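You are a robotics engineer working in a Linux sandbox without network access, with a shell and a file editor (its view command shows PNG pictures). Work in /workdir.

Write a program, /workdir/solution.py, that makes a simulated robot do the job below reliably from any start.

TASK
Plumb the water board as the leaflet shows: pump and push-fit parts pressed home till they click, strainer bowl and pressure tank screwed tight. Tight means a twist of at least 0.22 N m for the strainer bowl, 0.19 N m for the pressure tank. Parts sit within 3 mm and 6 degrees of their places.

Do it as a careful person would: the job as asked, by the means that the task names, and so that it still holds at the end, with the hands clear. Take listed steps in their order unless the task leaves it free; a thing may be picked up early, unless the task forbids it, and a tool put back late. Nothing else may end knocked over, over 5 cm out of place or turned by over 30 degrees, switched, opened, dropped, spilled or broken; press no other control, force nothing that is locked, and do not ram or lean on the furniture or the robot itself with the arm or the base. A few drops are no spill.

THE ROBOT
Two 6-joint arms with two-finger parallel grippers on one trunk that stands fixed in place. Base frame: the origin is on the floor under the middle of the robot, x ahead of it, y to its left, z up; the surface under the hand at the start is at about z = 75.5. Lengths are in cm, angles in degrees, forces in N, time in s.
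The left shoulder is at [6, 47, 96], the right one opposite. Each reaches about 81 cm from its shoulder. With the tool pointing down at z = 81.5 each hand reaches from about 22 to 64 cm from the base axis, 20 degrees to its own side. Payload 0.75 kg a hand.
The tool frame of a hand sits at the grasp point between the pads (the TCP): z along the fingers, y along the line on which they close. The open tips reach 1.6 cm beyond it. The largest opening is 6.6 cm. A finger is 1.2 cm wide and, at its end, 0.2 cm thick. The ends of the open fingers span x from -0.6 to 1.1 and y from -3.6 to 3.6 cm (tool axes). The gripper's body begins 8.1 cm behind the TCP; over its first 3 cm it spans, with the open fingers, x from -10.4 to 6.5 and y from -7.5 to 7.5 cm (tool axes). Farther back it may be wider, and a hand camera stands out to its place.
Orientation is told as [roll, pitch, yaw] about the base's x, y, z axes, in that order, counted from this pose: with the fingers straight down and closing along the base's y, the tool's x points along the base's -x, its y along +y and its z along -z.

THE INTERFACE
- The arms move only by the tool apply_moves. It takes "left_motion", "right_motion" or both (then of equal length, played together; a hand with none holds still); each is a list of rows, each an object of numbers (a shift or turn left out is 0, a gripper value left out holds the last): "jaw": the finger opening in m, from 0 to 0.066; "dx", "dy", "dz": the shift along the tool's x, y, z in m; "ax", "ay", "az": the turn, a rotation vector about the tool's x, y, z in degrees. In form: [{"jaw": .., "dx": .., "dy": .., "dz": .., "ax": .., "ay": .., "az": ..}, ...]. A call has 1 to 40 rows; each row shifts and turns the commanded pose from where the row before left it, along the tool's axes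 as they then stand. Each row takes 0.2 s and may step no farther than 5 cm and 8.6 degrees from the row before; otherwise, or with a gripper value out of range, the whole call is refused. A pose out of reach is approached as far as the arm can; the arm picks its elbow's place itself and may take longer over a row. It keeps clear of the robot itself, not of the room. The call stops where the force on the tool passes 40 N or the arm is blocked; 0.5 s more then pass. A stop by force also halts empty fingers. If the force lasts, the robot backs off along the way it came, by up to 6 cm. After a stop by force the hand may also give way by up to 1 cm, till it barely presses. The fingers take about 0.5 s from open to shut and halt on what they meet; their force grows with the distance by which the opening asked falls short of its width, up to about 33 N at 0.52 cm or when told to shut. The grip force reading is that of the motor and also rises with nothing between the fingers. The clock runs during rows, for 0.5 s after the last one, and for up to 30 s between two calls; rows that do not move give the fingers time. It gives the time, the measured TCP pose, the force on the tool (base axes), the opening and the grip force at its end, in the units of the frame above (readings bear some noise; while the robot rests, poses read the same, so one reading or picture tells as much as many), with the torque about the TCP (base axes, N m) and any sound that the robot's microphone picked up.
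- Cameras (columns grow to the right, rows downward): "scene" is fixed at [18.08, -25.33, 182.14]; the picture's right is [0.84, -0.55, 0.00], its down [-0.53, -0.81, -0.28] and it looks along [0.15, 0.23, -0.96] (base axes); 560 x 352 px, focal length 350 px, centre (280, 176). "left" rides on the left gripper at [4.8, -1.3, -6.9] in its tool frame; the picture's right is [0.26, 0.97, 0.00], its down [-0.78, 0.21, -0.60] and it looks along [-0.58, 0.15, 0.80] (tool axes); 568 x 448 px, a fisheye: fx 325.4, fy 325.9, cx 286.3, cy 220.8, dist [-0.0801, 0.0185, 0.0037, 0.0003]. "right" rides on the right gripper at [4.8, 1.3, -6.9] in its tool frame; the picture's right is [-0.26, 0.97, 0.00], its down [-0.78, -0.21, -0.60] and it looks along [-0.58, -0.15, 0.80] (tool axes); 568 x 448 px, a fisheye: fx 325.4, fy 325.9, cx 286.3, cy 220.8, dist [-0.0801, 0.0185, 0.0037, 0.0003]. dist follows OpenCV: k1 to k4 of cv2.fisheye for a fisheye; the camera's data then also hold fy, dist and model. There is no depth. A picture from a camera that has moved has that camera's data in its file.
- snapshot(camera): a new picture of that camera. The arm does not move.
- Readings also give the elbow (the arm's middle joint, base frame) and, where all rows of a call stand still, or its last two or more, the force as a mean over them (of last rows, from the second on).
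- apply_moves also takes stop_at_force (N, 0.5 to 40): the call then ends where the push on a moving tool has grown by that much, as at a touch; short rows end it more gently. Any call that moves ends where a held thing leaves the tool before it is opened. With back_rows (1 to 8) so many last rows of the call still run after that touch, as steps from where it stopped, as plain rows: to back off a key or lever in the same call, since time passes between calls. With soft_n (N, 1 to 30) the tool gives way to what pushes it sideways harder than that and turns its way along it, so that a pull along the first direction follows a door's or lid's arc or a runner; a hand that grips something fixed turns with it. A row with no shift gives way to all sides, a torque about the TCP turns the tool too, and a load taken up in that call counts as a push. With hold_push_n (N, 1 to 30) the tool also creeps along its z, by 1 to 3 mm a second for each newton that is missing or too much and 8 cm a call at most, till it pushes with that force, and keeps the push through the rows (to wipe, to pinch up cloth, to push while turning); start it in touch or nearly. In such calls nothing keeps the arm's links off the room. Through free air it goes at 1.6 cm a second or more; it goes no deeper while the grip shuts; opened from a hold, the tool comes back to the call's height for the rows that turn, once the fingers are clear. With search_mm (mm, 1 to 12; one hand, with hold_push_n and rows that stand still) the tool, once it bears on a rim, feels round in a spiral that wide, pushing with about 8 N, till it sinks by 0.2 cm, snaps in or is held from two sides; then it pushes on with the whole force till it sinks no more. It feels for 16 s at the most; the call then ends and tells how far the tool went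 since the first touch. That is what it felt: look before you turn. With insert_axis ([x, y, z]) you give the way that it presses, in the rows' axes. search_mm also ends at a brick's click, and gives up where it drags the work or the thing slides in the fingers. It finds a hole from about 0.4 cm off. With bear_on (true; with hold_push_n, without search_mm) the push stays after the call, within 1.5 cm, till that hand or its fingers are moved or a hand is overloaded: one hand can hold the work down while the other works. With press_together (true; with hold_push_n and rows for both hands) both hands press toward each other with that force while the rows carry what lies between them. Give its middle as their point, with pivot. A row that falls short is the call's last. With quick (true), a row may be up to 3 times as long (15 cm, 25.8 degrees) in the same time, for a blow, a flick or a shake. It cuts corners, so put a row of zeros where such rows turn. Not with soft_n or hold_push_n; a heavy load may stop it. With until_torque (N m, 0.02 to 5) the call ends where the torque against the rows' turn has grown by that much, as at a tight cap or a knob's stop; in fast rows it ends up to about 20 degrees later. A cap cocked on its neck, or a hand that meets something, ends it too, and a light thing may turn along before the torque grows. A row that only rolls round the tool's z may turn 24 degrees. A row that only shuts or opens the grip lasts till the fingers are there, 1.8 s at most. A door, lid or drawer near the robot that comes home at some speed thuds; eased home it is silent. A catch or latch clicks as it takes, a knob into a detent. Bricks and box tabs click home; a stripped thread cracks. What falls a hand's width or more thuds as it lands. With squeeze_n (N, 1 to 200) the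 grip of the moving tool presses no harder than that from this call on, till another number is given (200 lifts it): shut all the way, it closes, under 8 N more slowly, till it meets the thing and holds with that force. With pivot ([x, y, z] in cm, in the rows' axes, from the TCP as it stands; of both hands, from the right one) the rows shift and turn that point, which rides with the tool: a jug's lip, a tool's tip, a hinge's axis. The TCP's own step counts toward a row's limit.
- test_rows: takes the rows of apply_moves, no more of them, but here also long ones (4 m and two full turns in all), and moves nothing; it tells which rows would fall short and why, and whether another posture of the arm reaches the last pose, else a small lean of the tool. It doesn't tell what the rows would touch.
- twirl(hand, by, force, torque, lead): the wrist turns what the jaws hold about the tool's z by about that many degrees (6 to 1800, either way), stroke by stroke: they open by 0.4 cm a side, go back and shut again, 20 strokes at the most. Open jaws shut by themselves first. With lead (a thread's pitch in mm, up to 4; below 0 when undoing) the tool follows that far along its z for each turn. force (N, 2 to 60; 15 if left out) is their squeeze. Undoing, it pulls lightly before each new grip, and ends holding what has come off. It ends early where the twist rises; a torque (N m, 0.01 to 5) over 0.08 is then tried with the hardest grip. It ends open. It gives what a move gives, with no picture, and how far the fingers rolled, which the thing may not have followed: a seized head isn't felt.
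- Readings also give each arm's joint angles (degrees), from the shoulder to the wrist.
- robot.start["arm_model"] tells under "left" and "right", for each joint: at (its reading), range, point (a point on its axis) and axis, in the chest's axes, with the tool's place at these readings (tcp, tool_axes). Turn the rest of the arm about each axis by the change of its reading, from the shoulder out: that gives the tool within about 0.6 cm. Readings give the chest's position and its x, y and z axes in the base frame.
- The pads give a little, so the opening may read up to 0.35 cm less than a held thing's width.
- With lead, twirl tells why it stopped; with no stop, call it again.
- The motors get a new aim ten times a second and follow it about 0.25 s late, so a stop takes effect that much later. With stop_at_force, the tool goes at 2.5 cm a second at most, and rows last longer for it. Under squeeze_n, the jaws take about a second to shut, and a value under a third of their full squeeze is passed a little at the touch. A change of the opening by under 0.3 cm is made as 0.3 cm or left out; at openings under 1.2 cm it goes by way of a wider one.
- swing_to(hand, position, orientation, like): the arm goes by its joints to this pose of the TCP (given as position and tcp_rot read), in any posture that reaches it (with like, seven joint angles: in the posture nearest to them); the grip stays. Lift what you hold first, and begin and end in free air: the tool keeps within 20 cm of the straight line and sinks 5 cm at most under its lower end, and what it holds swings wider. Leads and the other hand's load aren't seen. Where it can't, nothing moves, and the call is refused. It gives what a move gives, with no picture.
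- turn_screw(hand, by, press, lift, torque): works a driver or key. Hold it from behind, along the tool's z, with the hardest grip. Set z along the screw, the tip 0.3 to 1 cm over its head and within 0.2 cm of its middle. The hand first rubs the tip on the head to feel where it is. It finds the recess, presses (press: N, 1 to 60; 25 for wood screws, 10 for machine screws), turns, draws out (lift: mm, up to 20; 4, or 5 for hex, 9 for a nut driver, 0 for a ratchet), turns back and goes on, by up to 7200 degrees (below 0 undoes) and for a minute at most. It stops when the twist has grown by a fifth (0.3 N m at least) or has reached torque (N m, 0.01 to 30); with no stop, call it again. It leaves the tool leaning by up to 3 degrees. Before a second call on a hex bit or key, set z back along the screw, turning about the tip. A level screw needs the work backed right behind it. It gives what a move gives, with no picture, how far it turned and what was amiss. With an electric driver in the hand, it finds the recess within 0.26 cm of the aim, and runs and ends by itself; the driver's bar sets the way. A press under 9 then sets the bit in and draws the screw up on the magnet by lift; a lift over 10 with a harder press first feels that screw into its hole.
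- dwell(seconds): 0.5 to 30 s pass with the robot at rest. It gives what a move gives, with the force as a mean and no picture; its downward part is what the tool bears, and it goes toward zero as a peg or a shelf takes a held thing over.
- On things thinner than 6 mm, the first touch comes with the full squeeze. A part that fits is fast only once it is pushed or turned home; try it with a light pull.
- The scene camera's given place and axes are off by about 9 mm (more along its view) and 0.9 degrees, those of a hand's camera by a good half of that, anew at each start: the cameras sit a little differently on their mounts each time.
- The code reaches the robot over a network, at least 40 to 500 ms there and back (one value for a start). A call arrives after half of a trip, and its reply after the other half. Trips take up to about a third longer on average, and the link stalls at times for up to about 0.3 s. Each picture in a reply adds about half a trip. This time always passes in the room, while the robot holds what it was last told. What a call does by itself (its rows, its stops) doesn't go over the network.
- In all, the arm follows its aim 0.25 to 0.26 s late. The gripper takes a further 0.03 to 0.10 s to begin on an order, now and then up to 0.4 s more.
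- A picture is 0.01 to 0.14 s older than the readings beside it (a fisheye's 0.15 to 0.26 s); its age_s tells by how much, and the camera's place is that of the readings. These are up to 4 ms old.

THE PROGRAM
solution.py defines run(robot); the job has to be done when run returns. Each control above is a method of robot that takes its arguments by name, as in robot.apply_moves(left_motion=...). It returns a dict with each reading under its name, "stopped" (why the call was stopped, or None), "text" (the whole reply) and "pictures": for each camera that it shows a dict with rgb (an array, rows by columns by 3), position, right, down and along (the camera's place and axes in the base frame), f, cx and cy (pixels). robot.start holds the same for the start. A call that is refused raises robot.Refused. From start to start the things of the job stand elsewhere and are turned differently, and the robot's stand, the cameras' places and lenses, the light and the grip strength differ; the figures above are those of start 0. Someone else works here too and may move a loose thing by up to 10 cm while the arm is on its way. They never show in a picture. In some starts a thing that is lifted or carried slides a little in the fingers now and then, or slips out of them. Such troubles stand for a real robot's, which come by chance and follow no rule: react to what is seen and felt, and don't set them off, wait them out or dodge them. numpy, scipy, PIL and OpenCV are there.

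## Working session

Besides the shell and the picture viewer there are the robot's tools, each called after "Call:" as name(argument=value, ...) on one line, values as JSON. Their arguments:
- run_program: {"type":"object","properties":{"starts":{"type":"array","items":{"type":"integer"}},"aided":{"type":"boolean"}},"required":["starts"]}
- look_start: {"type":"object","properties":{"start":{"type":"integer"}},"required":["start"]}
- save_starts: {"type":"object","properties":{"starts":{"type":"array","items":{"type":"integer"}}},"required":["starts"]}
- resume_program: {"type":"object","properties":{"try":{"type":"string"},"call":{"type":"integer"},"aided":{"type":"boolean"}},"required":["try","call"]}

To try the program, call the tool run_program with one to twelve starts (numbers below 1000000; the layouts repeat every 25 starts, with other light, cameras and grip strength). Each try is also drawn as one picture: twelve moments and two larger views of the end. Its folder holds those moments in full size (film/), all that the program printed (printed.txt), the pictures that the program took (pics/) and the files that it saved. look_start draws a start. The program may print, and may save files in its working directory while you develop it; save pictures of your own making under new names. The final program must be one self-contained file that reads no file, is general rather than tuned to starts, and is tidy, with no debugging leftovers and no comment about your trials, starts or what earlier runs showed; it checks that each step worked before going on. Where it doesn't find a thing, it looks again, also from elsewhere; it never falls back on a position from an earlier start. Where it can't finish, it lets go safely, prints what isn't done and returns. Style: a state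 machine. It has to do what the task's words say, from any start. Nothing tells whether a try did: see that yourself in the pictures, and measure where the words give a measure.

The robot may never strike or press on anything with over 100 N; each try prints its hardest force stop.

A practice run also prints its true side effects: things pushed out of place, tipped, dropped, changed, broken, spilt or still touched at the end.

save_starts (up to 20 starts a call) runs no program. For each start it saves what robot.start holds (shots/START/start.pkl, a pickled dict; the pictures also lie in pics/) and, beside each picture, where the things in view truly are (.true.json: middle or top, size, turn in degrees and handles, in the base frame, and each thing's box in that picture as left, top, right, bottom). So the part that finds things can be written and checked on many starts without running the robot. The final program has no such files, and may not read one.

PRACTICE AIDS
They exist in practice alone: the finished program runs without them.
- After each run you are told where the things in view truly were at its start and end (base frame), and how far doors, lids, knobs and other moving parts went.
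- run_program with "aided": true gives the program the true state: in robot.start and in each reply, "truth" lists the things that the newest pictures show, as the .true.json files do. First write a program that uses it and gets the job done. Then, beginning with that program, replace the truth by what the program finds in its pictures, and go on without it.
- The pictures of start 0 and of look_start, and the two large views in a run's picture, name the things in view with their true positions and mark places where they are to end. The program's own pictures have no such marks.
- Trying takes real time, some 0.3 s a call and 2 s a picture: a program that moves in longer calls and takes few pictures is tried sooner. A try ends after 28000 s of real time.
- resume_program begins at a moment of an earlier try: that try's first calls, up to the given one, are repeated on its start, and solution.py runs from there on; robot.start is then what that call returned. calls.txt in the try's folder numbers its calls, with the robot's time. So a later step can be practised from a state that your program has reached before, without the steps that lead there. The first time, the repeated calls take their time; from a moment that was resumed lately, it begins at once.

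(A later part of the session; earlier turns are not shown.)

```bash
cd /workdir && cat src/00_head.py src/05_trace.py src/10_math.py src/20_solids.py src/40_fit.py
```

```text
"""Plumbs the water board as its leaflet shows.

Lengths are in cm, angles in degrees, forces in N. A pose is a 4 x 4 matrix in the base frame.

The hand cameras place everything: solid models of the board and its parts are fitted to the edges
in their pictures. The same fits correct the arms' kinematics. A planner picks grips that both
reach and clear the surroundings, and a state machine works through the leaflet's steps.
"""
import collections
import copy
import functools
import itertools

import cv2
import numpy as np
from scipy.spatial import ConvexHull
from scipy.spatial.distance import cdist
from scipy.spatial.transform import Rotation

cv2.setNumThreads(1)
def trace(*words, **things):
    pass
# ---------------------------------------------------------------- poses

X, Y, Z = np.eye(3)


def unit(v):
    v = np.asarray(v, float)
    return v / (np.linalg.norm(v, axis=-1, keepdims=True) + 1e-12)


def norm(v):
    return np.linalg.norm(v, axis=-1)


def dot(a, b):
    return np.einsum('...i,...i->...', a, b)


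def angle(a, b):
    return np.degrees(np.arccos(np.clip(dot(unit(a), unit(b)), -1, 1)))


def wrap(degrees):
    return (degrees + 180) % 360 - 180


def heading(v):
    return np.degrees(np.arctan2(v[..., 1], v[..., 0]))


def pose(rotation=None, position=(0, 0, 0)):
    result = np.eye(4)
    if rotation is not None:
        result[:3, :3] = rotation
    result[:3, 3] = position
    return result


def shift(x, y=None, z=None):
    return pose(None, x if y is None else (x, y, z))


def translations(steps):
    result = np.tile(np.eye(4), (len(steps), 1, 1))
    result[:, :3, 3] = steps
    return result


def turn(axis, degrees):
    """Pose of a pure rotation; a stack of them for an array of angles."""
    radians = np.radians(degrees)[..., None, None]
    cross = np.cross(np.eye(3), unit(axis))
    result = np.zeros(radians.shape[:-2] + (4, 4))
    result[..., :3, :3] = np.eye(3) + np.sin(radians) * cross + (1 - np.cos(radians)) * (cross @ cross)
    result[..., 3, 3] = 1
    return result


def turn_about(point, axis, degrees):
    return shift(point) @ turn(axis, degrees) @ shift(-np.asarray(point, float))


def inverse(poses):
    result = np.zeros_like(poses)
    result[..., :3, :3] = np.swapaxes(poses[..., :3, :3], -1, -2)
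    result[..., :3, 3] = -np.einsum('...ji,...j->...i', poses[..., :3, :3], poses[..., :3, 3])
    result[..., 3, 3] = 1
    return result


def carry(poses, points):
    """The points moved by a pose, or by each of a stack of poses."""
    points = np.asarray(points, float)
    moved = points @ np.swapaxes(poses[..., :3, :3], -1, -2)
    return moved + (poses[..., :3, 3] if points.ndim == 1 else poses[..., None, :3, 3])


def nudged(start, step):
    """The pose turned about its own origin by step[:3] and shifted by step[3:], in base axes."""
    return pose(Rotation.from_rotvec(step[:3], degrees=True).as_matrix() @ start[:3, :3], start[:3, 3] + step[3:])


def offset(start, end):
    """The step that nudges start into end."""
    rotation = Rotation.from_matrix(end[..., :3, :3] @ np.swapaxes(start[..., :3, :3], -1, -2))
    return np.concatenate([rotation.as_rotvec(degrees=True), end[..., :3, 3] - start[..., :3, 3]], -1)


def apart(a, b):
    """Distance and angle between two poses."""
    step = offset(a, b)
    return norm(step[3:]), norm(step[:3])


def frame(z_axis, y_hint, position=(0, 0, 0)):
    z_axis = unit(z_axis)
    x_axis = unit(np.cross(y_hint, z_axis))
    return pose(np.column_stack([x_axis, np.cross(z_axis, x_axis), z_axis]), position)


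def across(axis):
    """Two unit vectors square to the axis and to each other."""
    first = unit(np.cross(axis, X if abs(axis[0]) < 0.8 else Y))
    return first, np.cross(axis, first)


def stiffness(degrees, cm):
    """Information matrix of a pose that is known to so many degrees and cm along the base axes."""
    return np.diag(1 / np.r_[np.broadcast_to(degrees, 3), np.broadcast_to(cm, 3)].astype(float) ** 2)


def tied(body, hinge, degrees, cm):
    """The same for a body that can turn and shift by so much about and along the axes of a hinge pose."""
    matrix = np.kron(np.eye(2), hinge[:3, :3].T)
    matrix[3:, :3] = hinge[:3, :3].T @ np.radians(np.cross(np.eye(3), hinge[:3, 3] - body.position)).T
    return matrix.T @ stiffness(degrees, cm) @ matrix
# ---------------------------------------------------------------- solid models

MAX_FACES = 16


class Rod:
    """A cylinder or cone from a to b. trust weighs its edges in a fit; 0 only hides what is behind."""

    def __init__(self, a, b, radius, colour, cap=None, end_radius=None, trust=1.0, rims=(1, 1)):
        self.a = np.array(a, float)
        self.length = norm(np.array(b, float) - self.a)
        self.axis = unit(np.array(b, float) - self.a)
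        self.radii = radius, radius if end_radius is None else end_radius
        self.colour, self.cap = colour, cap or colour
        self.trust, self.rims = trust, rims
        self.middle = self.a + self.axis * self.length / 2
        self.reach = np.hypot(self.length / 2, max(self.radii))

    def edges(self, eye, spacing):
        """Points, tangents and steps along the rims and along the outline seen from the eye."""
        u, v = across(self.axis)
        found = []
        for radius, height, wanted in zip(self.radii, (0, self.length), self.rims):
            if wanted:
                count = int(np.clip(round(6.28 * radius / spacing / 4) * 4, 12, 64))
                t = np.linspace(0, 2 * np.pi, count, endpoint=False)[:, None]
                found.append((self.a + height * self.axis + radius * (np.cos(t) * u + np.sin(t) * v),
                              np.cos(t) * v - np.sin(t) * u, 6.28 * radius / count))
        count = int(min(round(self.length / spacing), 60))
        if count:
            e, slope = eye - self.a, (self.radii[1] - self.radii[0]) / self.length
            cosine = (self.radii[0] + slope * (e @ self.axis)) / (np.hypot(e @ u, e @ v) + 1e-9)
            heights = (np.arange(count)[:, None] + 0.5) * self.length / count
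            for side in (-1, 1):
                t = np.arctan2(e @ v, e @ u) + side * np.arccos(np.clip(cosine, -1, 1))
                radial = np.cos(t) * u + np.sin(t) * v
                along = self.axis + slope * radial
                found.append((self.a + self.radii[0] * radial + heights * along,
                              np.tile(unit(along), (count, 1)), self.length / count))
        return found

    def distance(self, points):
        relative = points - self.middle
        height = relative @ self.axis
        radial = np.sqrt(np.maximum(dot(relative, relative) - height ** 2, 0))
        radial = radial - np.interp(height, (-self.length / 2, self.length / 2), self.radii)
        axial = np.abs(height) - self.length / 2
        return np.hypot(np.maximum(radial, 0), np.maximum(axial, 0)) + np.minimum(np.maximum(radial, axial), 0)


class Hull:
    """A convex solid with flat faces; faces that look up have the cap's colour."""

    def __init__(self, corners, colour, cap=None, trust=1.0):
        self.corners = np.array(corners, float)
        self.colour, self.cap, self.trust = colour, cap or colour, trust
        hull = ConvexHull(self.corners)
        self.faces = hull.equations[np.unique(hull.equations.round(4) + 0.0, axis=0, return_index=True)[1]]
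        on_face = np.abs(self.corners @ self.faces[:, :3].T + self.faces[:, 3]) < 1e-3
        self.lines = [(i, j) for i, j in itertools.combinations(sorted(hull.vertices), 2)
                      if (on_face[i] & on_face[j]).sum() >= 2]
        self.middle = self.corners.mean(0)
        self.reach = norm(self.corners - self.middle).max()

    def edges(self, eye, spacing):
        found = []
        for i, j in self.lines:
            line = self.corners[j] - self.corners[i]
            count = int(min(round(norm(line) / spacing), 40))
            if count:
                found.append((self.corners[i] + (np.arange(count)[:, None] + 0.5) / count * line,
                              np.tile(unit(line), (count, 1)), norm(line) / count))
        return found

    def distance(self, points):
        return (points @ self.faces[:, :3].T + self.faces[:, 3]).max(-1)


def box(xs, ys, zs, colour, cap=None, trust=1.0):
    return Hull(list(itertools.product(xs, ys, zs)), colour, cap, trust)


def upright(x, y, z0, z1, radius, colour, cap=None, **options):
    return Rod((x, y, z0), (x, y, z1), radius, colour, cap, **options)


class Shape:
    """Solids that move together."""

    def __init__(self, solids, spacing=0.3):
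        self.solids, self.spacing = solids, spacing
        rods = [s for s in solids if isinstance(s, Rod)]
        hulls = [s for s in solids if isinstance(s, Hull)]
        ordered = rods + hulls
        self.rod_count = len(rods)
        self.middles = np.array([s.middle for s in ordered])
        self.reaches = np.array([s.reach for s in ordered])
        self.colours = np.array([(s.colour, s.cap) for s in ordered], float)
        self.trusts = np.array([s.trust for s in ordered], float)
        self.rods = np.array([(*s.a, *s.axis, s.length, *s.radii) for s in rods]).reshape(-1, 9)
        self.faces = np.array([np.resize(s.faces, (MAX_FACES, 4)) for s in hulls]).reshape(-1, MAX_FACES, 4)
        self.middle = (self.middles.min(0) + self.middles.max(0)) / 2
        self.reach = (norm(self.middles - self.middle) + self.reaches).max()

    def edges(self, eye):
        """Points, tangents, steps and trust of all edges that a fit may use."""
        found = [(p, t, np.full(len(p), step), np.full(len(p), s.trust))
                 for s in self.solids if s.trust > 0 for p, t, step in s.edges(eye, self.spacing)]
        return [np.concatenate(column) for column in zip(*found)]

    def distance(self, points, within):
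        """Distance of each point from the shape; exact only where it is under within."""
        result = np.array(np.broadcast_to(within, len(points)), float)
        for solid in self.solids:
            near = np.flatnonzero(norm(points - solid.middle) - solid.reach < result)
            if len(near):
                result[near] = np.minimum(result[near], solid.distance(points[near]))
        return result

    def marks(self):
        """Points spread evenly over the shape's edges."""
        points = np.vstack([self.edges(self.middle + 1000 * eye)[0] for eye in (X + 0.1 * Z, Y + 0.1 * Z)])
        chosen, gaps = [], norm(points - self.middle) + 100
        for _ in range(40):
            chosen.append(points[gaps.argmax()])
            gaps = np.minimum(gaps, norm(points - chosen[-1]))
        return np.array(chosen)

    def cast(self, eye, rays):
        """Depth, colour and trust of what each ray from the eye meets first."""
        towards = self.middles - eye
        along = rays @ towards.T
        ray, solid = np.nonzero((dot(towards, towards) - along ** 2 < self.reaches ** 2) & (along > -self.reaches))
        depth, cap = np.empty(len(ray)), np.empty(len(ray), int)
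        rod = solid < self.rod_count
        with np.errstate(divide='ignore', invalid='ignore'):
            depth[rod], cap[rod] = self._meet_rods(eye, rays[ray[rod]], self.rods[solid[rod]])
            depth[~rod], cap[~rod] = self._meet_hulls(eye, rays[ray[~rod]], self.faces[solid[~rod] - self.rod_count])
        order = np.argsort(-depth)
        result = np.full(len(rays), np.inf), np.zeros((len(rays), 3)), np.zeros(len(rays))
        for column, values in zip(result, (depth, self.colours[solid, cap], self.trusts[solid])):
            column[ray[order]] = values[order]
        return result

    @staticmethod
    def _meet_rods(eye, rays, rods):
        start, axis, length, r0, r1 = eye - rods[:, :3], rods[:, 3:6], *rods[:, 6:].T
        slope, h0, dh = (r1 - r0) / length, dot(start, axis), dot(rays, axis)
        radius = r0 - 0.002 + slope * h0
        a = 1 - dh ** 2 * (1 + slope ** 2)
        b = dot(start, rays) - h0 * dh - radius * slope * dh
        c = dot(start, start) - h0 ** 2 - radius ** 2
        side = (-b - np.sqrt(b * b - a * c)) / a
        height = h0 + side * dh
        side = np.where((side > 0) & (height >= 0) & (height <= length), side, np.inf)
        end = (np.where(dh < 0, length, 0) - h0) / dh
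        end = np.where((end > 0) & (a * end ** 2 + 2 * b * end + c <= 0), end, np.inf)
        return np.minimum(side, end), (end < side) & (dh < 0)

    @staticmethod
    def _meet_hulls(eye, rays, faces):
        rate = dot(faces[..., :3], rays[:, None])
        t = -(faces[..., :3] @ eye + faces[..., 3] + 0.001) / rate
        entries = np.where(rate < 0, t, -np.inf)
        entry, leave = entries.max(1), np.where(rate >= 0, t, np.inf).min(1)
        top = faces[np.arange(len(rays)), entries.argmax(1), 2] > 0.9
        return np.where((entry < leave) & (leave > 0), np.maximum(entry, 0), np.inf), top


class Body:
    """A shape at a pose."""

    def __init__(self, name, shape, at=None):
        self.name, self.shape, self.pose = name, shape, at

    @property
    def position(self):
        return self.pose[:3, 3]

    @property
    def middle(self):
        return carry(self.pose, self.shape.middle)

    def distance(self, points, within):
        return self.shape.distance(carry(inverse(self.pose), points), within)


def cast(bodies, eye, rays):
    """Depth, colour, trust and index of the body that each ray meets first."""
    depth, colour = np.full(len(rays), np.inf), np.tile(np.array(WOOD, float), (len(rays), 1))
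    trust, index = np.ones(len(rays)), np.full(len(rays), -1)
    for i, body in enumerate(bodies):
        towards = body.middle - eye
        near = np.flatnonzero(towards @ towards - (rays @ towards) ** 2 < body.shape.reach ** 2)
        if len(near):
            d, c, t = body.shape.cast(carry(inverse(body.pose), eye), rays[near] @ body.pose[:3, :3])
            nearer = d < depth[near]
            hit = near[nearer]
            depth[hit], colour[hit], trust[hit], index[hit] = d[nearer], c[nearer], t[nearer], i
    return depth, colour, trust, index
# ---------------------------------------------------------------- pictures and model fitting

TONE_AXES = np.array([[1 / 3, 1 / 3, 1 / 3], [1.0, -1.0, 0.0], [-0.7, -0.7, 1.4]]).T


def tone(rgb):
    """Log brightness and two log colour ratios; differences of these don't depend on the light."""
    return np.log(np.asarray(rgb, np.float32) + 14) @ TONE_AXES.astype(np.float32)


class View:
    """A picture with its lens and the pose of its camera."""

    def __init__(self, picture):
        self.rgb = np.ascontiguousarray(picture['rgb'][..., :3])
        self.pose = frame(picture['along'], picture['down'], picture['position'])
        self.focal = np.array([picture['f'], picture.get('fy', picture['f'])], float)
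        self.centre = np.array([picture['cx'], picture['cy']], float)
        self.dist = np.array(picture['dist']) if picture.get('model') == 'fisheye' else None
        self.size = np.array(self.rgb.shape[1::-1])
        self.hand, self.blurred = [], {}

    @property
    def position(self):
        return self.pose[:3, 3]

    def _bend(self, theta):
        if self.dist is None:
            return np.tan(np.minimum(theta, 1.5))
        return theta * np.polyval(np.r_[self.dist[::-1], 1], np.minimum(theta, 1.4) ** 2)

    def project(self, points):
        local = (points - self.position) @ self.pose[:3, :3]
        radius = np.hypot(local[..., 0], local[..., 1]) + 1e-9
        scale = self._bend(np.arctan2(radius, local[..., 2])) / radius
        return local[..., :2] * scale[..., None] * self.focal + self.centre

    def rays(self, pixels):
        flat = (pixels - self.centre) / self.focal
        radius = norm(flat) + 1e-9
        angles = np.linspace(0, 1.4, 400)
        theta = np.interp(radius, self._bend(angles), angles)
        local = np.concatenate([flat * (np.sin(theta) / radius)[..., None], np.cos(theta)[..., None]], -1)
        return local @ self.pose[:3, :3].T

    def shows(self, pixels, margin=4):
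        inside = ((pixels > margin) & (pixels < self.size - 1 - margin)).all(-1)
        return inside & (norm(pixels - self.centre) < 0.97 * self.focal[0] - margin)

    def sample(self, pixels, image=None):
        grid = pixels.reshape(-1, pixels.shape[-2], 2).astype(np.float32)
        image = self.rgb.astype(np.float32) if image is None else image
        values = cv2.remap(image, grid, None, cv2.INTER_LINEAR, borderMode=cv2.BORDER_REPLICATE)
        return values.reshape(pixels.shape[:-1] + image.shape[2:])

    def tones(self, blur):
        if blur not in self.blurred:
            self.blurred = {blur: cv2.GaussianBlur(tone(self.rgb), (0, 0), blur * 0.6)}
        return self.blurred[blur]

    def on_level(self, pixels, z):
        """Where the rays through these pixels meet the height z."""
        rays = self.rays(pixels)
        return self.position + rays * ((z - self.position[2]) / np.minimum(rays[..., 2], -1e-3))[..., None]


class Outline:
    """The edges of a body that should show in a view, with the colours on their two sides."""

    def __init__(self, view, body, others, hidden_by_hand=True):
        self.view, self.body = view, body
        scene = [body] + [b for b in [*others, *view.hand * hidden_by_hand] if b is not body and b.pose is not None]
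        local, tangents, steps, trust = body.shape.edges(carry(inverse(body.pose), view.position))
        points = carry(body.pose, local)
        pixels = view.project(points)
        along = (view.project(points + 0.01 * tangents @ body.pose[:3, :3].T) - pixels) * 100
        normals = unit(along)[:, ::-1] * (1, -1)
        weights = trust * np.minimum(norm(along) * steps / 5, 1)
        keep = np.flatnonzero(view.shows(pixels) & (weights > 0.02))
        probes = pixels[keep] + np.array([0, -1.0, 1.0])[:, None, None] * normals[keep]
        rays = view.rays(probes)
        rays[0] = unit(points[keep] - view.position)
        depth, colour, backing, index = cast(scene, view.position, rays.reshape(-1, 3))
        tones = tone(colour.reshape(3, -1, 3)[1:])
        own = index.reshape(3, -1)[1:] == 0
        good = ((depth[:len(keep)] > norm(points[keep] - view.position) - 0.03) & own.any(0)
                & (norm(tones[0] - tones[1]) > 0.12) & (backing.reshape(3, -1)[1:] >= 0).all(0))
        keep = keep[good]
        self.local, self.normals, self.weights = local[keep], normals[keep], weights[keep]
        self.tones, self.own = tones[:, good], own[:, good]

    def __len__(self):
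        return len(self.local)

    def thin(self, count):
        """Keeps about so many samples, of equal weight."""
        total = np.cumsum(self.weights)
        keep = np.searchsorted(total, (np.arange(count) + 0.5) / count * total[-1])
        keep, self.weights = np.unique(keep, return_counts=True)
        self.local, self.normals = self.local[keep], self.normals[keep]
        self.tones, self.own = self.tones[:, keep], self.own[:, keep]

    def points(self):
        return carry(self.body.pose, self.local)

    def likeness(self, before, after):
        """How well the tones on the two sides of an edge agree with the model, from 0 to 1."""
        expected = self.tones[0] - self.tones[1]
        size = norm(expected)
        seen = before - after
        strength = dot(seen, expected / size[:, None])
        score = np.clip(strength / np.clip(0.4 * size, 0.1, 0.45), 0, 1) * (strength / (norm(seen) + 1e-6)) ** 2
        for side, tones, own in zip((before, after), self.tones, self.own):
            spread = np.where(own, 0.35, 0.7) + 0.3 * norm(tones[:, 1:])
            score = score * np.exp(-0.5 * (norm(side[..., 1:] - tones[:, 1:]) / spread) ** 2)
        return score

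    def search(self, reach):
        """Finds the candidate edges on a line across each sample."""
        self.pixels = self.view.project(self.points())
        steps = np.arange(-reach - 3, reach + 4.0)
        line = self.pixels + steps[:, None, None] * self.normals
        sideways = self.normals[:, ::-1] * (1, -1)
        profile = self.view.sample(np.stack([line - sideways, line, line + sideways])).mean(0)
        tones = tone(profile)
        score = self.likeness((tones[:-6] + 2 * tones[1:-5]) / 3, (2 * tones[5:-1] + tones[6:]) / 3)
        slope = norm(2 * (profile[3:-1] - profile[1:-3]) + 0.5 * (profile[4:] - profile[:-4]))
        left, here, right = slope[:-2], slope[1:-1], slope[2:]
        fine = 0.5 * (left - right) / np.minimum(left - 2 * here + right, -1e-6)
        self.offsets = steps[3:-3, None] + np.clip(fine, -0.5, 0.5)
        self.scores = np.where((here >= left) & (here > right) & self.view.shows(line[3:-3], 2), score, 0)

    def match(self, spread):
        """Residual in pixels, weight and gradient by the point's position, for each sample."""
        points = self.points()
        pixels = self.view.project(points)
        misses = self.offsets - dot(pixels - self.pixels, self.normals)
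        merit = self.scores * np.exp(-0.5 * (misses / spread) ** 2)
        best = merit.argmax(0), np.arange(len(self))
        gradient = dot(self.view.project(points + 0.01 * np.eye(3)[:, None]) - pixels, self.normals).T * 100
        share = merit[best] / (merit.sum(0) + 0.15)
        self.found = np.minimum(2 * merit[best], 1)
        return misses[best], self.weights * share, gradient, points


class Fit:
    """Moves free cameras and bodies till the models' edges lie on the pictures' edges.

    free maps each thing to the information matrix that ties it to the pose it starts from.
    """

    def __init__(self, views, bodies, free, others=(), spreads=(10, 5, 2.5, 1.3), anchors=None):
        self.things = list(free)
        self.anchors = {thing: thing.pose.copy() for thing in free} | (anchors or {})
        self.free = free
        scene = list(bodies) + [b for b in others if b not in bodies]
        for spread in spreads:
            self.outlines = [Outline(view, body, scene) for view in views for body in bodies
                             if view in free or body in free]
            self.outlines = [o for o in self.outlines if len(o)]
            for outline in self.outlines:
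                outline.search(int(2 * spread) + 2)
            for factor in (1, 0.85, 0.7, 0.7):
                self._step(max(spread * factor, 1.2))

    def _step(self, spread):
        size = 6 * len(self.things)
        self.seen, pull = np.zeros((size, size)), np.zeros(size)
        for outline in self.outlines:
            misses, weights, gradient, points = outline.match(spread)
            jacobian = np.zeros((len(outline), size))
            for thing, sign in ((outline.body, 1), (outline.view, -1)):
                if thing in self.free:
                    at = 6 * self.things.index(thing)
                    jacobian[:, at:at + 3] = sign * np.radians(np.cross(points - thing.position, gradient))
                    jacobian[:, at + 3:at + 6] = sign * gradient
            weighted = jacobian.T * weights / (0.8 * spread) ** 2
            self.seen += weighted @ jacobian
            pull += weighted @ misses
        self.information = self.seen.copy()
        for i, thing in enumerate(self.things):
            block = slice(6 * i, 6 * i + 6)
            self.information[block, block] += self.free[thing]
            pull[block] += self.free[thing] @ offset(thing.pose, self.anchors[thing])
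        for thing, step in zip(self.things, np.linalg.solve(self.information, pull).reshape(-1, 6)):
            thing.pose = nudged(thing.pose, step)

    def support(self, body=None, view=None):
        """Share of the expected edges that were found, and the number found."""
        chosen = [o for o in self.outlines if body in (None, o.body) and view in (None, o.view)]
        found = sum(o.weights @ o.found for o in chosen)
        return found / (sum(o.weights.sum() for o in chosen) + 1e-6), found

    def covariance(self, thing):
        at = 6 * self.things.index(thing)
        return np.linalg.inv(self.information)[at:at + 6, at:at + 6]


def edge_scores(outline, pixels, blur):
    """Mean likeness of the outline at each of a stack of pixel positions."""
    image = outline.view.tones(blur)
    sides = [outline.view.sample(pixels + side * blur * outline.normals, image) for side in (-1, 1)]
    score = outline.likeness(*sides) * outline.view.shows(pixels)
    return score @ outline.weights / outline.weights.sum()
```

```bash
cd /workdir && cat src/50_arm.py src/55_rig.py
```

```text
# ---------------------------------------------------------------- the arms

UPPER_ARM, FOREARM, HAND, BEND = np.hypot(30, 6), 30.0, 19.97, np.degrees(np.arctan2(30, 6))
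FINGERS_DOWN = np.diag([-1.0, 1.0, -1.0])
WRIST_TO_TOOL = shift(HAND, 0, 0) @ turn(Y, -90) @ pose(FINGERS_DOWN)
JOINT_LIMITS = np.array([(-100, -85, 17, -165, 14, -168), (110, 67, 172, 165, 112, 168)], float)
PLAY = np.array([0.13, 1.15, 0.2, 0.08, 0.22, 0.17])           # degrees that friction holds each joint back
COMPLIANCE = np.array([0.27, 0.3, 0.19, 1.2, 0.6, 2.5])        # degrees that each joint gives per N m
ERROR_SPREAD = np.array([0.8, 0.4, 0.7, 2.8, 1.8, 2.4, 0.5, 0.3, 0.3, 0.3, 0.3, 0.2, 0.2, 0.08, 0.08, 0.08])
OPEN, FINGERTIP = 6.6, 1.6


def finger_shape(side):
    blade = [(x, side * y, z) for z, xs, ys in ((1.6, (-0.085, 0.955), (0, 0.01)), (-4, (-1.97, 2.05), (0.48, 2.59)))
             for x in xs for y in ys]
    return Shape([Hull(blade, BLACK), box((1.5, 3.6), (0, side * 2.6), (-7, -2.5), BLACK, trust=-1),
                  box((-3.2, 3.6), (side * 0.4, side * 2.6), (-9, -3.8), BLACK, trust=-1)], 0.12)


FINGERS = {side: finger_shape(side) for side in (-1, 1)}


def finger_bodies(tool, width):
    return [Body('finger', shape, tool @ shift(0, side * width / 2, 0)) for side, shape in FINGERS.items()]


PALM = Shape([box((-2.6, 2.6), (-7.5, 7.5), (-12, -8), BLACK, trust=-1), box((2.6, 6.5), (-3, 3), (-12, -6.9), BLACK, trust=-1),
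              Rod((0, 0, -9), (0, 0, -23), 3.6, BLACK, trust=-1)])


def finger_balls(width):
    """Balls (x, y, z, radius) that fill both fingers, in the tool frame."""
    balls = []
    for z in (1.5, 1.0, 0.4, -0.3, -1.2, -2.3, -3.6, -5.2, -7.0):
        back = 1.6 - z
        radius = min(0.08 + 0.16 * back, 1.15)
        xs = np.linspace(max(-0.085 - 0.336 * back, -2.7) + radius, 0.955 + 0.21 * back - radius, 3)
        balls += [(x, side * (width / 2 + 0.07 * back + radius), z, radius) for x in xs for side in (-1, 1)]
    return np.array(balls)


PALM_BALLS = np.array([(0, y, -9.9, 2.4) for y in (-5.7, -2.85, 0, 2.85, 5.7)]
                      + [(4.7, -1, -8, 2.1), (4.7, 1, -8, 2.1), (3.2, 0, -11, 2.3), (-8.2, 0, -12, 3.0),
                         (-4.2, 0, -13, 2.7), (0, 0, -13.5, 3.4), (0, 0, -17, 3.3), (0, 0, -20, 3.8)])


def hand_balls(width):
    return np.vstack([finger_balls(width), PALM_BALLS])


def placed(poses, balls):
    centres = carry(poses, balls[:, :3])
    return np.concatenate([centres, np.broadcast_to(balls[:, 3:], centres.shape[:-1] + (1,))], -1)


class Arm:
    """Kinematics of one arm. Joint angles are as read; poses are true unless they are called nominal."""

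    def __init__(self, side, start):
        self.side, self.sign = side, 1 if side == 'right' else -1
        self.shoulder = np.array(start['chest position']) + (5.97, -47 * self.sign, 0.03)
        self.error = np.zeros(len(ERROR_SPREAD))
        self.load, self.grip, self.span, self.bias = None, None, 0, np.eye(4)
        self.read(start)
        self.trim = np.zeros(6)
        self.aim, self.aim_known = self.joints + self.lag(self.joints), False
        self.stated_mount = inverse(self.nominal(self.joints)) @ View(start['pictures'][side]).pose
        self.mount, self.mount_information = self.stated_mount, stiffness(0.35, 0.4)

    def read(self, reply):
        joints = np.delete(reply[f'{self.side}_joint angles'], 2)
        position = self.nominal(joints)[:3, 3]
        rates = self.jacobian(joints, position)[3:]
        miss = reply[f'{self.side}_position'] - position
        self.joints = joints + rates.T @ np.linalg.solve(rates @ rates.T + 0.1 * np.eye(3), miss)
        self.width = reply[f'{self.side}_width']
        self.force = np.array(reply[f'{self.side}_contact_force'])
        self.torque = np.array(reply[f'{self.side}_ft_torque'])
        self.follow()

    def follow(self):
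        """Keeps the load with the hand."""
        if self.load:
            self.load.pose = self.tool @ inverse(self.grip)

    def _links(self, joints):
        q = np.moveaxis(np.asarray(joints, float), -1, 0)
        upper = shift(self.shoulder) @ turn(Z, self.sign * q[0]) @ turn(Y, q[1] - BEND)
        elbow = upper @ shift(UPPER_ARM, 0, 0) @ turn(Y, q[2] - 90 + BEND)
        wrist = elbow @ shift(FOREARM, 0, 0) @ turn(X, self.sign * q[3])
        return elbow, wrist, wrist @ turn(Y, q[4]) @ turn(X, self.sign * q[5]) @ WRIST_TO_TOOL

    def nominal(self, joints):
        return self._links(joints)[2]

    def nominal_joints(self, tools):
        hand = tools @ inverse(WRIST_TO_TOOL)
        wrist = hand[..., :3, 3] - self.shoulder
        reach = norm(wrist)
        rise = np.degrees(np.arcsin(wrist[..., 2] / reach))
        upper, lower = (np.degrees(np.arccos(np.clip((a * a + reach ** 2 - b * b) / (2 * a * reach), -1, 1)))
                        for a, b in ((UPPER_ARM, FOREARM), (FOREARM, UPPER_ARM)))
        m = inverse(turn(Z, heading(wrist)) @ turn(Y, lower - rise)) @ hand
        wrist_angles = np.degrees([self.sign * np.arctan2(m[..., 1, 0], -m[..., 2, 0]),
                                   np.arccos(np.clip(m[..., 0, 0], -1, 1)),
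                                   self.sign * np.arctan2(m[..., 0, 1], m[..., 0, 2])])
        return np.stack([self.sign * heading(wrist), BEND - rise - upper, 90 - BEND + upper + lower, *wrist_angles], -1)

    def _ends(self, error):
        """How the arm's foot and its hand sit differently from the drawing."""
        foot = nudged(shift(self.shoulder), np.r_[error[9:11], 0, error[6:9]]) @ shift(-self.shoulder)
        return foot, nudged(np.eye(4), np.r_[error[11:13], 0, error[13:16]])

    def forward(self, joints, error=None):
        error = self.error if error is None else error
        foot, hand = self._ends(error)
        return foot @ self.nominal(joints + error[:6]) @ hand

    def solve(self, tools):
        foot, hand = self._ends(self.error)
        return self.nominal_joints(inverse(foot) @ tools @ inverse(hand)) - self.error[:6]

    @property
    def tool(self):
        return self.forward(self.joints)

    @staticmethod
    def slack(joints):
        """Degrees left to the nearest joint limit."""
        return np.minimum(joints - JOINT_LIMITS[0], JOINT_LIMITS[1] - joints).min(-1)

    def jacobian(self, joints, point):
        """The turn of the hand (degrees) and the shift of a point on it for a degree at each joint."""
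        elbow, wrist, tool = self._links(joints)
        axes = np.array([self.sign * Z, elbow[:3, 1], elbow[:3, 1], self.sign * wrist[:3, 0], wrist[:3, 1],
                         self.sign * tool[:3, 2]])
        origins = np.array([self.shoulder, self.shoulder, elbow[:3, 3]] + 3 * [wrist[:3, 3]])
        return np.c_[axes, np.radians(np.cross(axes, point - origins))].T

    def give(self, joints, force, point, torque=(0, 0, 0)):
        """How far the aim must lie beyond the joints for the hand to exert this force and torque."""
        return COMPLIANCE * (np.r_[torque, np.degrees(force) / 100] @ self.jacobian(joints, point))

    def lag(self, joints):
        """How far the aim lies beyond the joints at rest, friction aside."""
        tool = self.nominal(joints)
        sag = np.array([0, -0.027 * norm(tool[:2, 3] - self.shoulder[:2]), -0.2, 0, -0.1, 0])
        return sag + self.trim + self.give(joints, (self.load.weight if self.load else 0) * Z, tool[:3, 3])

    @property
    def strain(self):
        """How far the aim pulls each joint against its friction and against what the hand touches."""
        return self.aim - self.joints - self.lag(self.joints)

    def learn(self, slid):
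        """Corrects the lag after a move in free air. slid is the way of each joint that has just slid slowly."""
        self.trim = self.trim + 0.7 * (self.strain - np.where(slid, PLAY * slid, np.clip(self.strain, -PLAY, PLAY)))

    def balls(self, joints, width):
        """Balls that fill the hand and the arm at each of a stack of postures."""
        elbow, wrist, _ = self._links(joints)
        along = np.array([(x, 0, 0, 3.6) for x in (0, 6, 12, 18, 24)])
        return np.concatenate([placed(self.forward(joints), hand_balls(width)), placed(elbow, along)], -2)

    def rows_to(self, aims, pace=1.0):
        """Rows that take the aim through these postures, none longer than pace times the limit."""
        rows = []
        for aim in aims:
            count = max(1, int(np.ceil(norm(aim - self.aim) / 30 / pace)))
            while True:
                poses = self.nominal(self.aim + np.linspace(0, 1, count + 1)[:, None] * (aim - self.aim))
                steps = inverse(poses[:-1]) @ poses[1:]
                turns = Rotation.from_matrix(steps[:, :3, :3]).as_rotvec(degrees=True)
                excess = max(norm(steps[:, :3, 3]).max() / 4.9, norm(turns).max() / 8.5) / pace
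                if excess <= 1:
                    break
                count = max(count + 1, int(count * excess))
            rows += [dict(zip(('dx', 'dy', 'dz', 'ax', 'ay', 'az'), map(float, (*step[:3, 3] / 100, *rotation))))
                     for step, rotation in zip(steps, turns)]
            self.aim = aim
        return rows
# ---------------------------------------------------------------- moving among things

HOME = np.array([10, -25, 115, 0, 70, 0], float)


class Trouble(Exception):
    """A step can't go on as planned."""


def ball_gaps(balls, others):
    """The smallest gap between each set of balls and one other set."""
    gaps = cdist(balls[..., :3].reshape(-1, 3), others[:, :3]) - others[:, 3]
    return (gaps.min(1).reshape(balls.shape[:-1]) - balls[..., 3]).min(-1)


class Rig:
    """Both arms, the things around them, and the moves that keep clear of those."""

    def __init__(self, robot):
        self.robot = robot
        self.left, self.right = self.arms = [Arm(side, robot.start) for side in ('left', 'right')]
        self.bodies = []
        self.heard = ''

    def other(self, arm):
        return self.right if arm is self.left else self.left

    # -- clearance

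    def gaps(self, balls, skip=(), within=3.0):
        """The smallest gap between each set of balls and the table or the things on it."""
        flat = balls.reshape(-1, 4)
        gaps = np.minimum(flat[:, 2] - flat[:, 3] - TABLE, within)
        for body in self.bodies:
            if body.pose is not None and body not in skip:
                near = np.flatnonzero(norm(flat[:, :3] - body.middle) - flat[:, 3] < body.shape.reach + gaps)
                if len(near):
                    gaps[near] = body.distance(flat[near, :3], gaps[near] + flat[near, 3]) - flat[near, 3]
        return gaps.reshape(balls.shape[:-1]).min(-1)

    def clearance(self, arm, postures, width, skip=()):
        """The gap between an arm with its load and everything else, at each of a stack of postures."""
        balls, other = arm.balls(postures, width), self.other(arm)
        if arm.load:
            marks = np.c_[carry(inverse(arm.grip), arm.load.shape.marks), np.zeros(len(arm.load.shape.marks))]
            balls = np.concatenate([balls, placed(arm.forward(postures), marks)], -2)
        gaps = self.gaps(balls, [arm.load, *skip])
        return gaps if other in skip else np.minimum(gaps, ball_gaps(balls, other.balls(other.joints, other.width)))

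    # -- calls

    def play(self, arm, rows, **options):
        """Plays the rows; raises Trouble if the robot stops short."""
        for first in range(0, len(rows), 40):
            self.hear(arm, self.robot.apply_moves(**{f'{arm.side}_motion': rows[first:first + 40]}, **options))

    def hear(self, arm, reply):
        self.heard += reply.get('heard') or ''
        for each in self.arms:
            each.read(reply)
        if reply['stopped']:
            arm.aim, arm.aim_known = arm.joints, False
            raise Trouble(f"the {arm.side} arm {reply['stopped']}")

    def fix_aim(self, arm):
        """Tells the arm its aim outright, as rows only ever shift it."""
        tool = arm.nominal(arm.aim)
        angles = Rotation.from_matrix(tool[:3, :3] @ FINGERS_DOWN).as_euler('xyz', degrees=True)
        self.hear(arm, self.robot.swing_to(hand=arm.side, position=tool[:3, 3].tolist(), orientation=angles.tolist(),
                                           like=np.insert(arm.joints, 2, 0).tolist()))
        arm.aim_known = True

    def move(self, arm, postures, pace=1.0, jaw=None):
        """Moves through the postures in free air, leading each joint by what its friction holds back."""
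        aims, here, lead = [], arm.joints, np.clip(arm.strain, -PLAY, PLAY)
        for posture in postures:
            wanted = np.where(np.abs(posture - here) > 0.03, PLAY * np.sign(posture - here), lead)
            if pace < 0.5 and np.abs(wanted - lead).max() > 0.6:
                aims.append(here + arm.lag(here) + 0.15 * lead + 0.85 * wanted)
            aims.append(posture + arm.lag(posture) + wanted)
            here, lead = posture, wanted
        rows, before = arm.rows_to(aims, pace), arm.joints
        if jaw is not None:
            rows[0]['jaw'] = jaw / 100
        self.play(arm, rows + [{}] * (pace > 0.1))
        return np.sign(lead) * ((arm.joints - before) * np.sign(lead) > 0.1)

    def line(self, arm, goal, pace=0.2, jaw=None):
        """Moves the tool straight to the goal."""
        start, step = arm.tool, offset(arm.tool, goal)
        count = int(np.ceil(max(norm(step[3:]) / 2.5, norm(step[:3]) / 8, 0.1)))
        postures = arm.solve(np.array([nudged(start, step * (k + 1) / count) for k in range(count)]))
        if arm.slack(postures).min() < -4:
            raise Trouble('a straight move is out of reach')
        self.move(arm, postures, pace, jaw)

    def nudge(self, arm, goal, point, axis):
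        """One small step that brings a point of the hand to where the goal has it; tells which joints slid.

        The shoulder is slow to reverse, so it keeps its way where a slight tilt or a slight miss
        along the axis allows it.
        """
        at = carry(arm.tool, point)
        miss = np.r_[offset(arm.tool, goal)[:3], carry(goal, point) - at]
        weights = np.zeros((6, 6))
        weights[:3, :3], weights[3:, 3:] = np.eye(3) / 0.6, np.eye(3) / 0.03 - np.outer(axis, axis) * (1 / 0.03 - 1 / 0.12)
        matrix, options = weights @ arm.jacobian(arm.joints, at), []
        for free in ([0, 1, 2, 3, 4, 5], [0, 2, 3, 4, 5]):
            step = np.zeros(6)
            step[free] = np.linalg.lstsq(np.vstack([matrix[:, free], np.eye(len(free)) / 3]),
                                         np.r_[weights @ miss, np.zeros(len(free))], rcond=None)[0]
            options.append((norm(matrix @ step - weights @ miss) ** 2 + 5 * (step[1] * arm.strain[1] < 0), step))
        return self.move(arm, [arm.joints + min(options, key=lambda option: option[0])[1]], 0.08)

    def settle(self, arm, goal, point=PAD, axis=Z, within=0.05, tries=6):
        """Nudges the hand in free air till the point is at its goal, above all across the axis."""
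        for _ in range(tries):
            miss = carry(goal, point) - carry(arm.tool, point)
            trace('settle', miss=miss, tilt=apart(arm.tool, goal)[1], strain=arm.strain, trim=arm.trim)
            if norm(np.cross(miss, axis)) < within and abs(miss @ axis) < 0.25 and apart(arm.tool, goal)[1] < 1.2:
                return
            arm.learn(self.nudge(arm, goal, point, axis))

    def creep(self, arm, goal, point, axis, stride):
        """Advances along the axis to the goal in short steps that keep the course; False if something is in the way."""
        def left():
            return (carry(goal, point) - carry(arm.tool, point)) @ axis

        mark = left()
        while mark > 0:
            mark = max(mark - stride, 0) * (mark > 1.3 * stride)
            slid = self.nudge(arm, shift(-mark * axis) @ goal, point, axis)
            trace('creep', mark=mark, miss=carry(shift(-mark * axis) @ goal, point) - carry(arm.tool, point), F=arm.force)
            if left() > mark + 0.45:
                return False
            if left() < mark + 0.15:
                arm.learn(slid)
        return True

    def grip(self, arm, jaw, squeeze=200):
        """Works the fingers, and waits till they are at rest."""
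        for _ in range(8):
            before = arm.width
            self.play(arm, [{'jaw': jaw / 100}] + [{}] * (1 if squeeze > 8 else 4), squeeze_n=squeeze)
            if squeeze > 8 or abs(arm.width - before) < 0.04:
                return

    def bear(self, arm, goal, force, point, pace=0.12):
        """Aims at the goal, and so far beyond it that the point of the hand pushes down with the force."""
        posture = arm.solve(goal)
        push = arm.give(posture, -force * Z, carry(goal, point))
        lead = PLAY * np.clip((posture - arm.joints + push) / 0.1, -1, 1)
        self.play(arm, arm.rows_to([posture + arm.lag(posture) + lead + push], pace) + [{}])

    # -- routes

    def travel(self, arm, goal, jaw=None):
        """Goes to the posture by a clear route, after the other arm has made way if need be."""
        width, other = max(arm.width, jaw or 0), self.other(arm)
        ends = arm.joints + np.linspace(0.2, 1, 9)[:, None] * (goal - arm.joints)
        if not other.load and ball_gaps(arm.balls(ends, width), other.balls(other.joints, other.width)).min() < 2:
            self.park(other)
        self.move(arm, self.route(arm, goal, width), 0.8 if arm.load else 1.0, jaw)
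        if not arm.aim_known and self.clearance(arm, arm.joints[None], arm.width)[0] > 2:
            self.fix_aim(arm)

    def route(self, arm, goal, width):
        ends = np.array([arm.joints, goal])
        tips = arm.forward(ends)[:, :3, 3]
        room = self.clearance(arm, ends, width)

        @functools.cache
        def clear(first, last):
            first, last = np.array(first), np.array(last)
            count = int(np.ceil(np.abs(last - first) @ (1.2, 1.2, 0.9, 0.3, 0.4, 0.2) / 2)) + 1
            postures = first + np.linspace(0, 1, count + 1)[:, None] * (last - first)
            away = norm(arm.forward(postures)[:, None, :3, 3] - tips)
            wanted = np.minimum((np.minimum(room, 1.5) - 0.15 + 0.15 * away).min(1), 2.5)
            return (self.clearance(arm, postures, width) >= wanted).all()

        def detours():
            yield []
            lifts = np.array([(0, -1, 0, 0, 0.5, 0), (0, -1.5, 1, 0, 0.3, 0)])
            for first, last in sorted(itertools.product((0, 4, 8, 14, 22, 32), repeat=2), key=sum)[1:]:
                for lift in lifts:
                    yield [end + size * lift for end, size in zip(ends, (first, last)) if size]
            random = np.random.default_rng(0)
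            for _ in range(40):
                near = ends + random.normal(size=(2, 6)) * (6, 4, 6, 5, 5, 5) + random.uniform(0, 15, (2, 1)) * lifts[1]
                yield [near[0], ends.mean(0) + random.normal(size=6) * 15 + 35 * lifts[1], near[1]]

        for detour in detours():
            path = [tuple(ends[0]), *(tuple(np.clip(q, *JOINT_LIMITS)) for q in detour), tuple(goal)]
            if all(clear(first, last) for first, last in zip(path, path[1:])):
                return np.array(path[1:])
        raise Trouble(f'no clear route for the {arm.side} arm')

    def park(self, arm):
        """Draws the arm up and out of the other's way."""
        if np.abs(arm.joints - HOME)[:3].max() > 5:
            self.move(arm, self.route(arm, HOME, arm.width))
```

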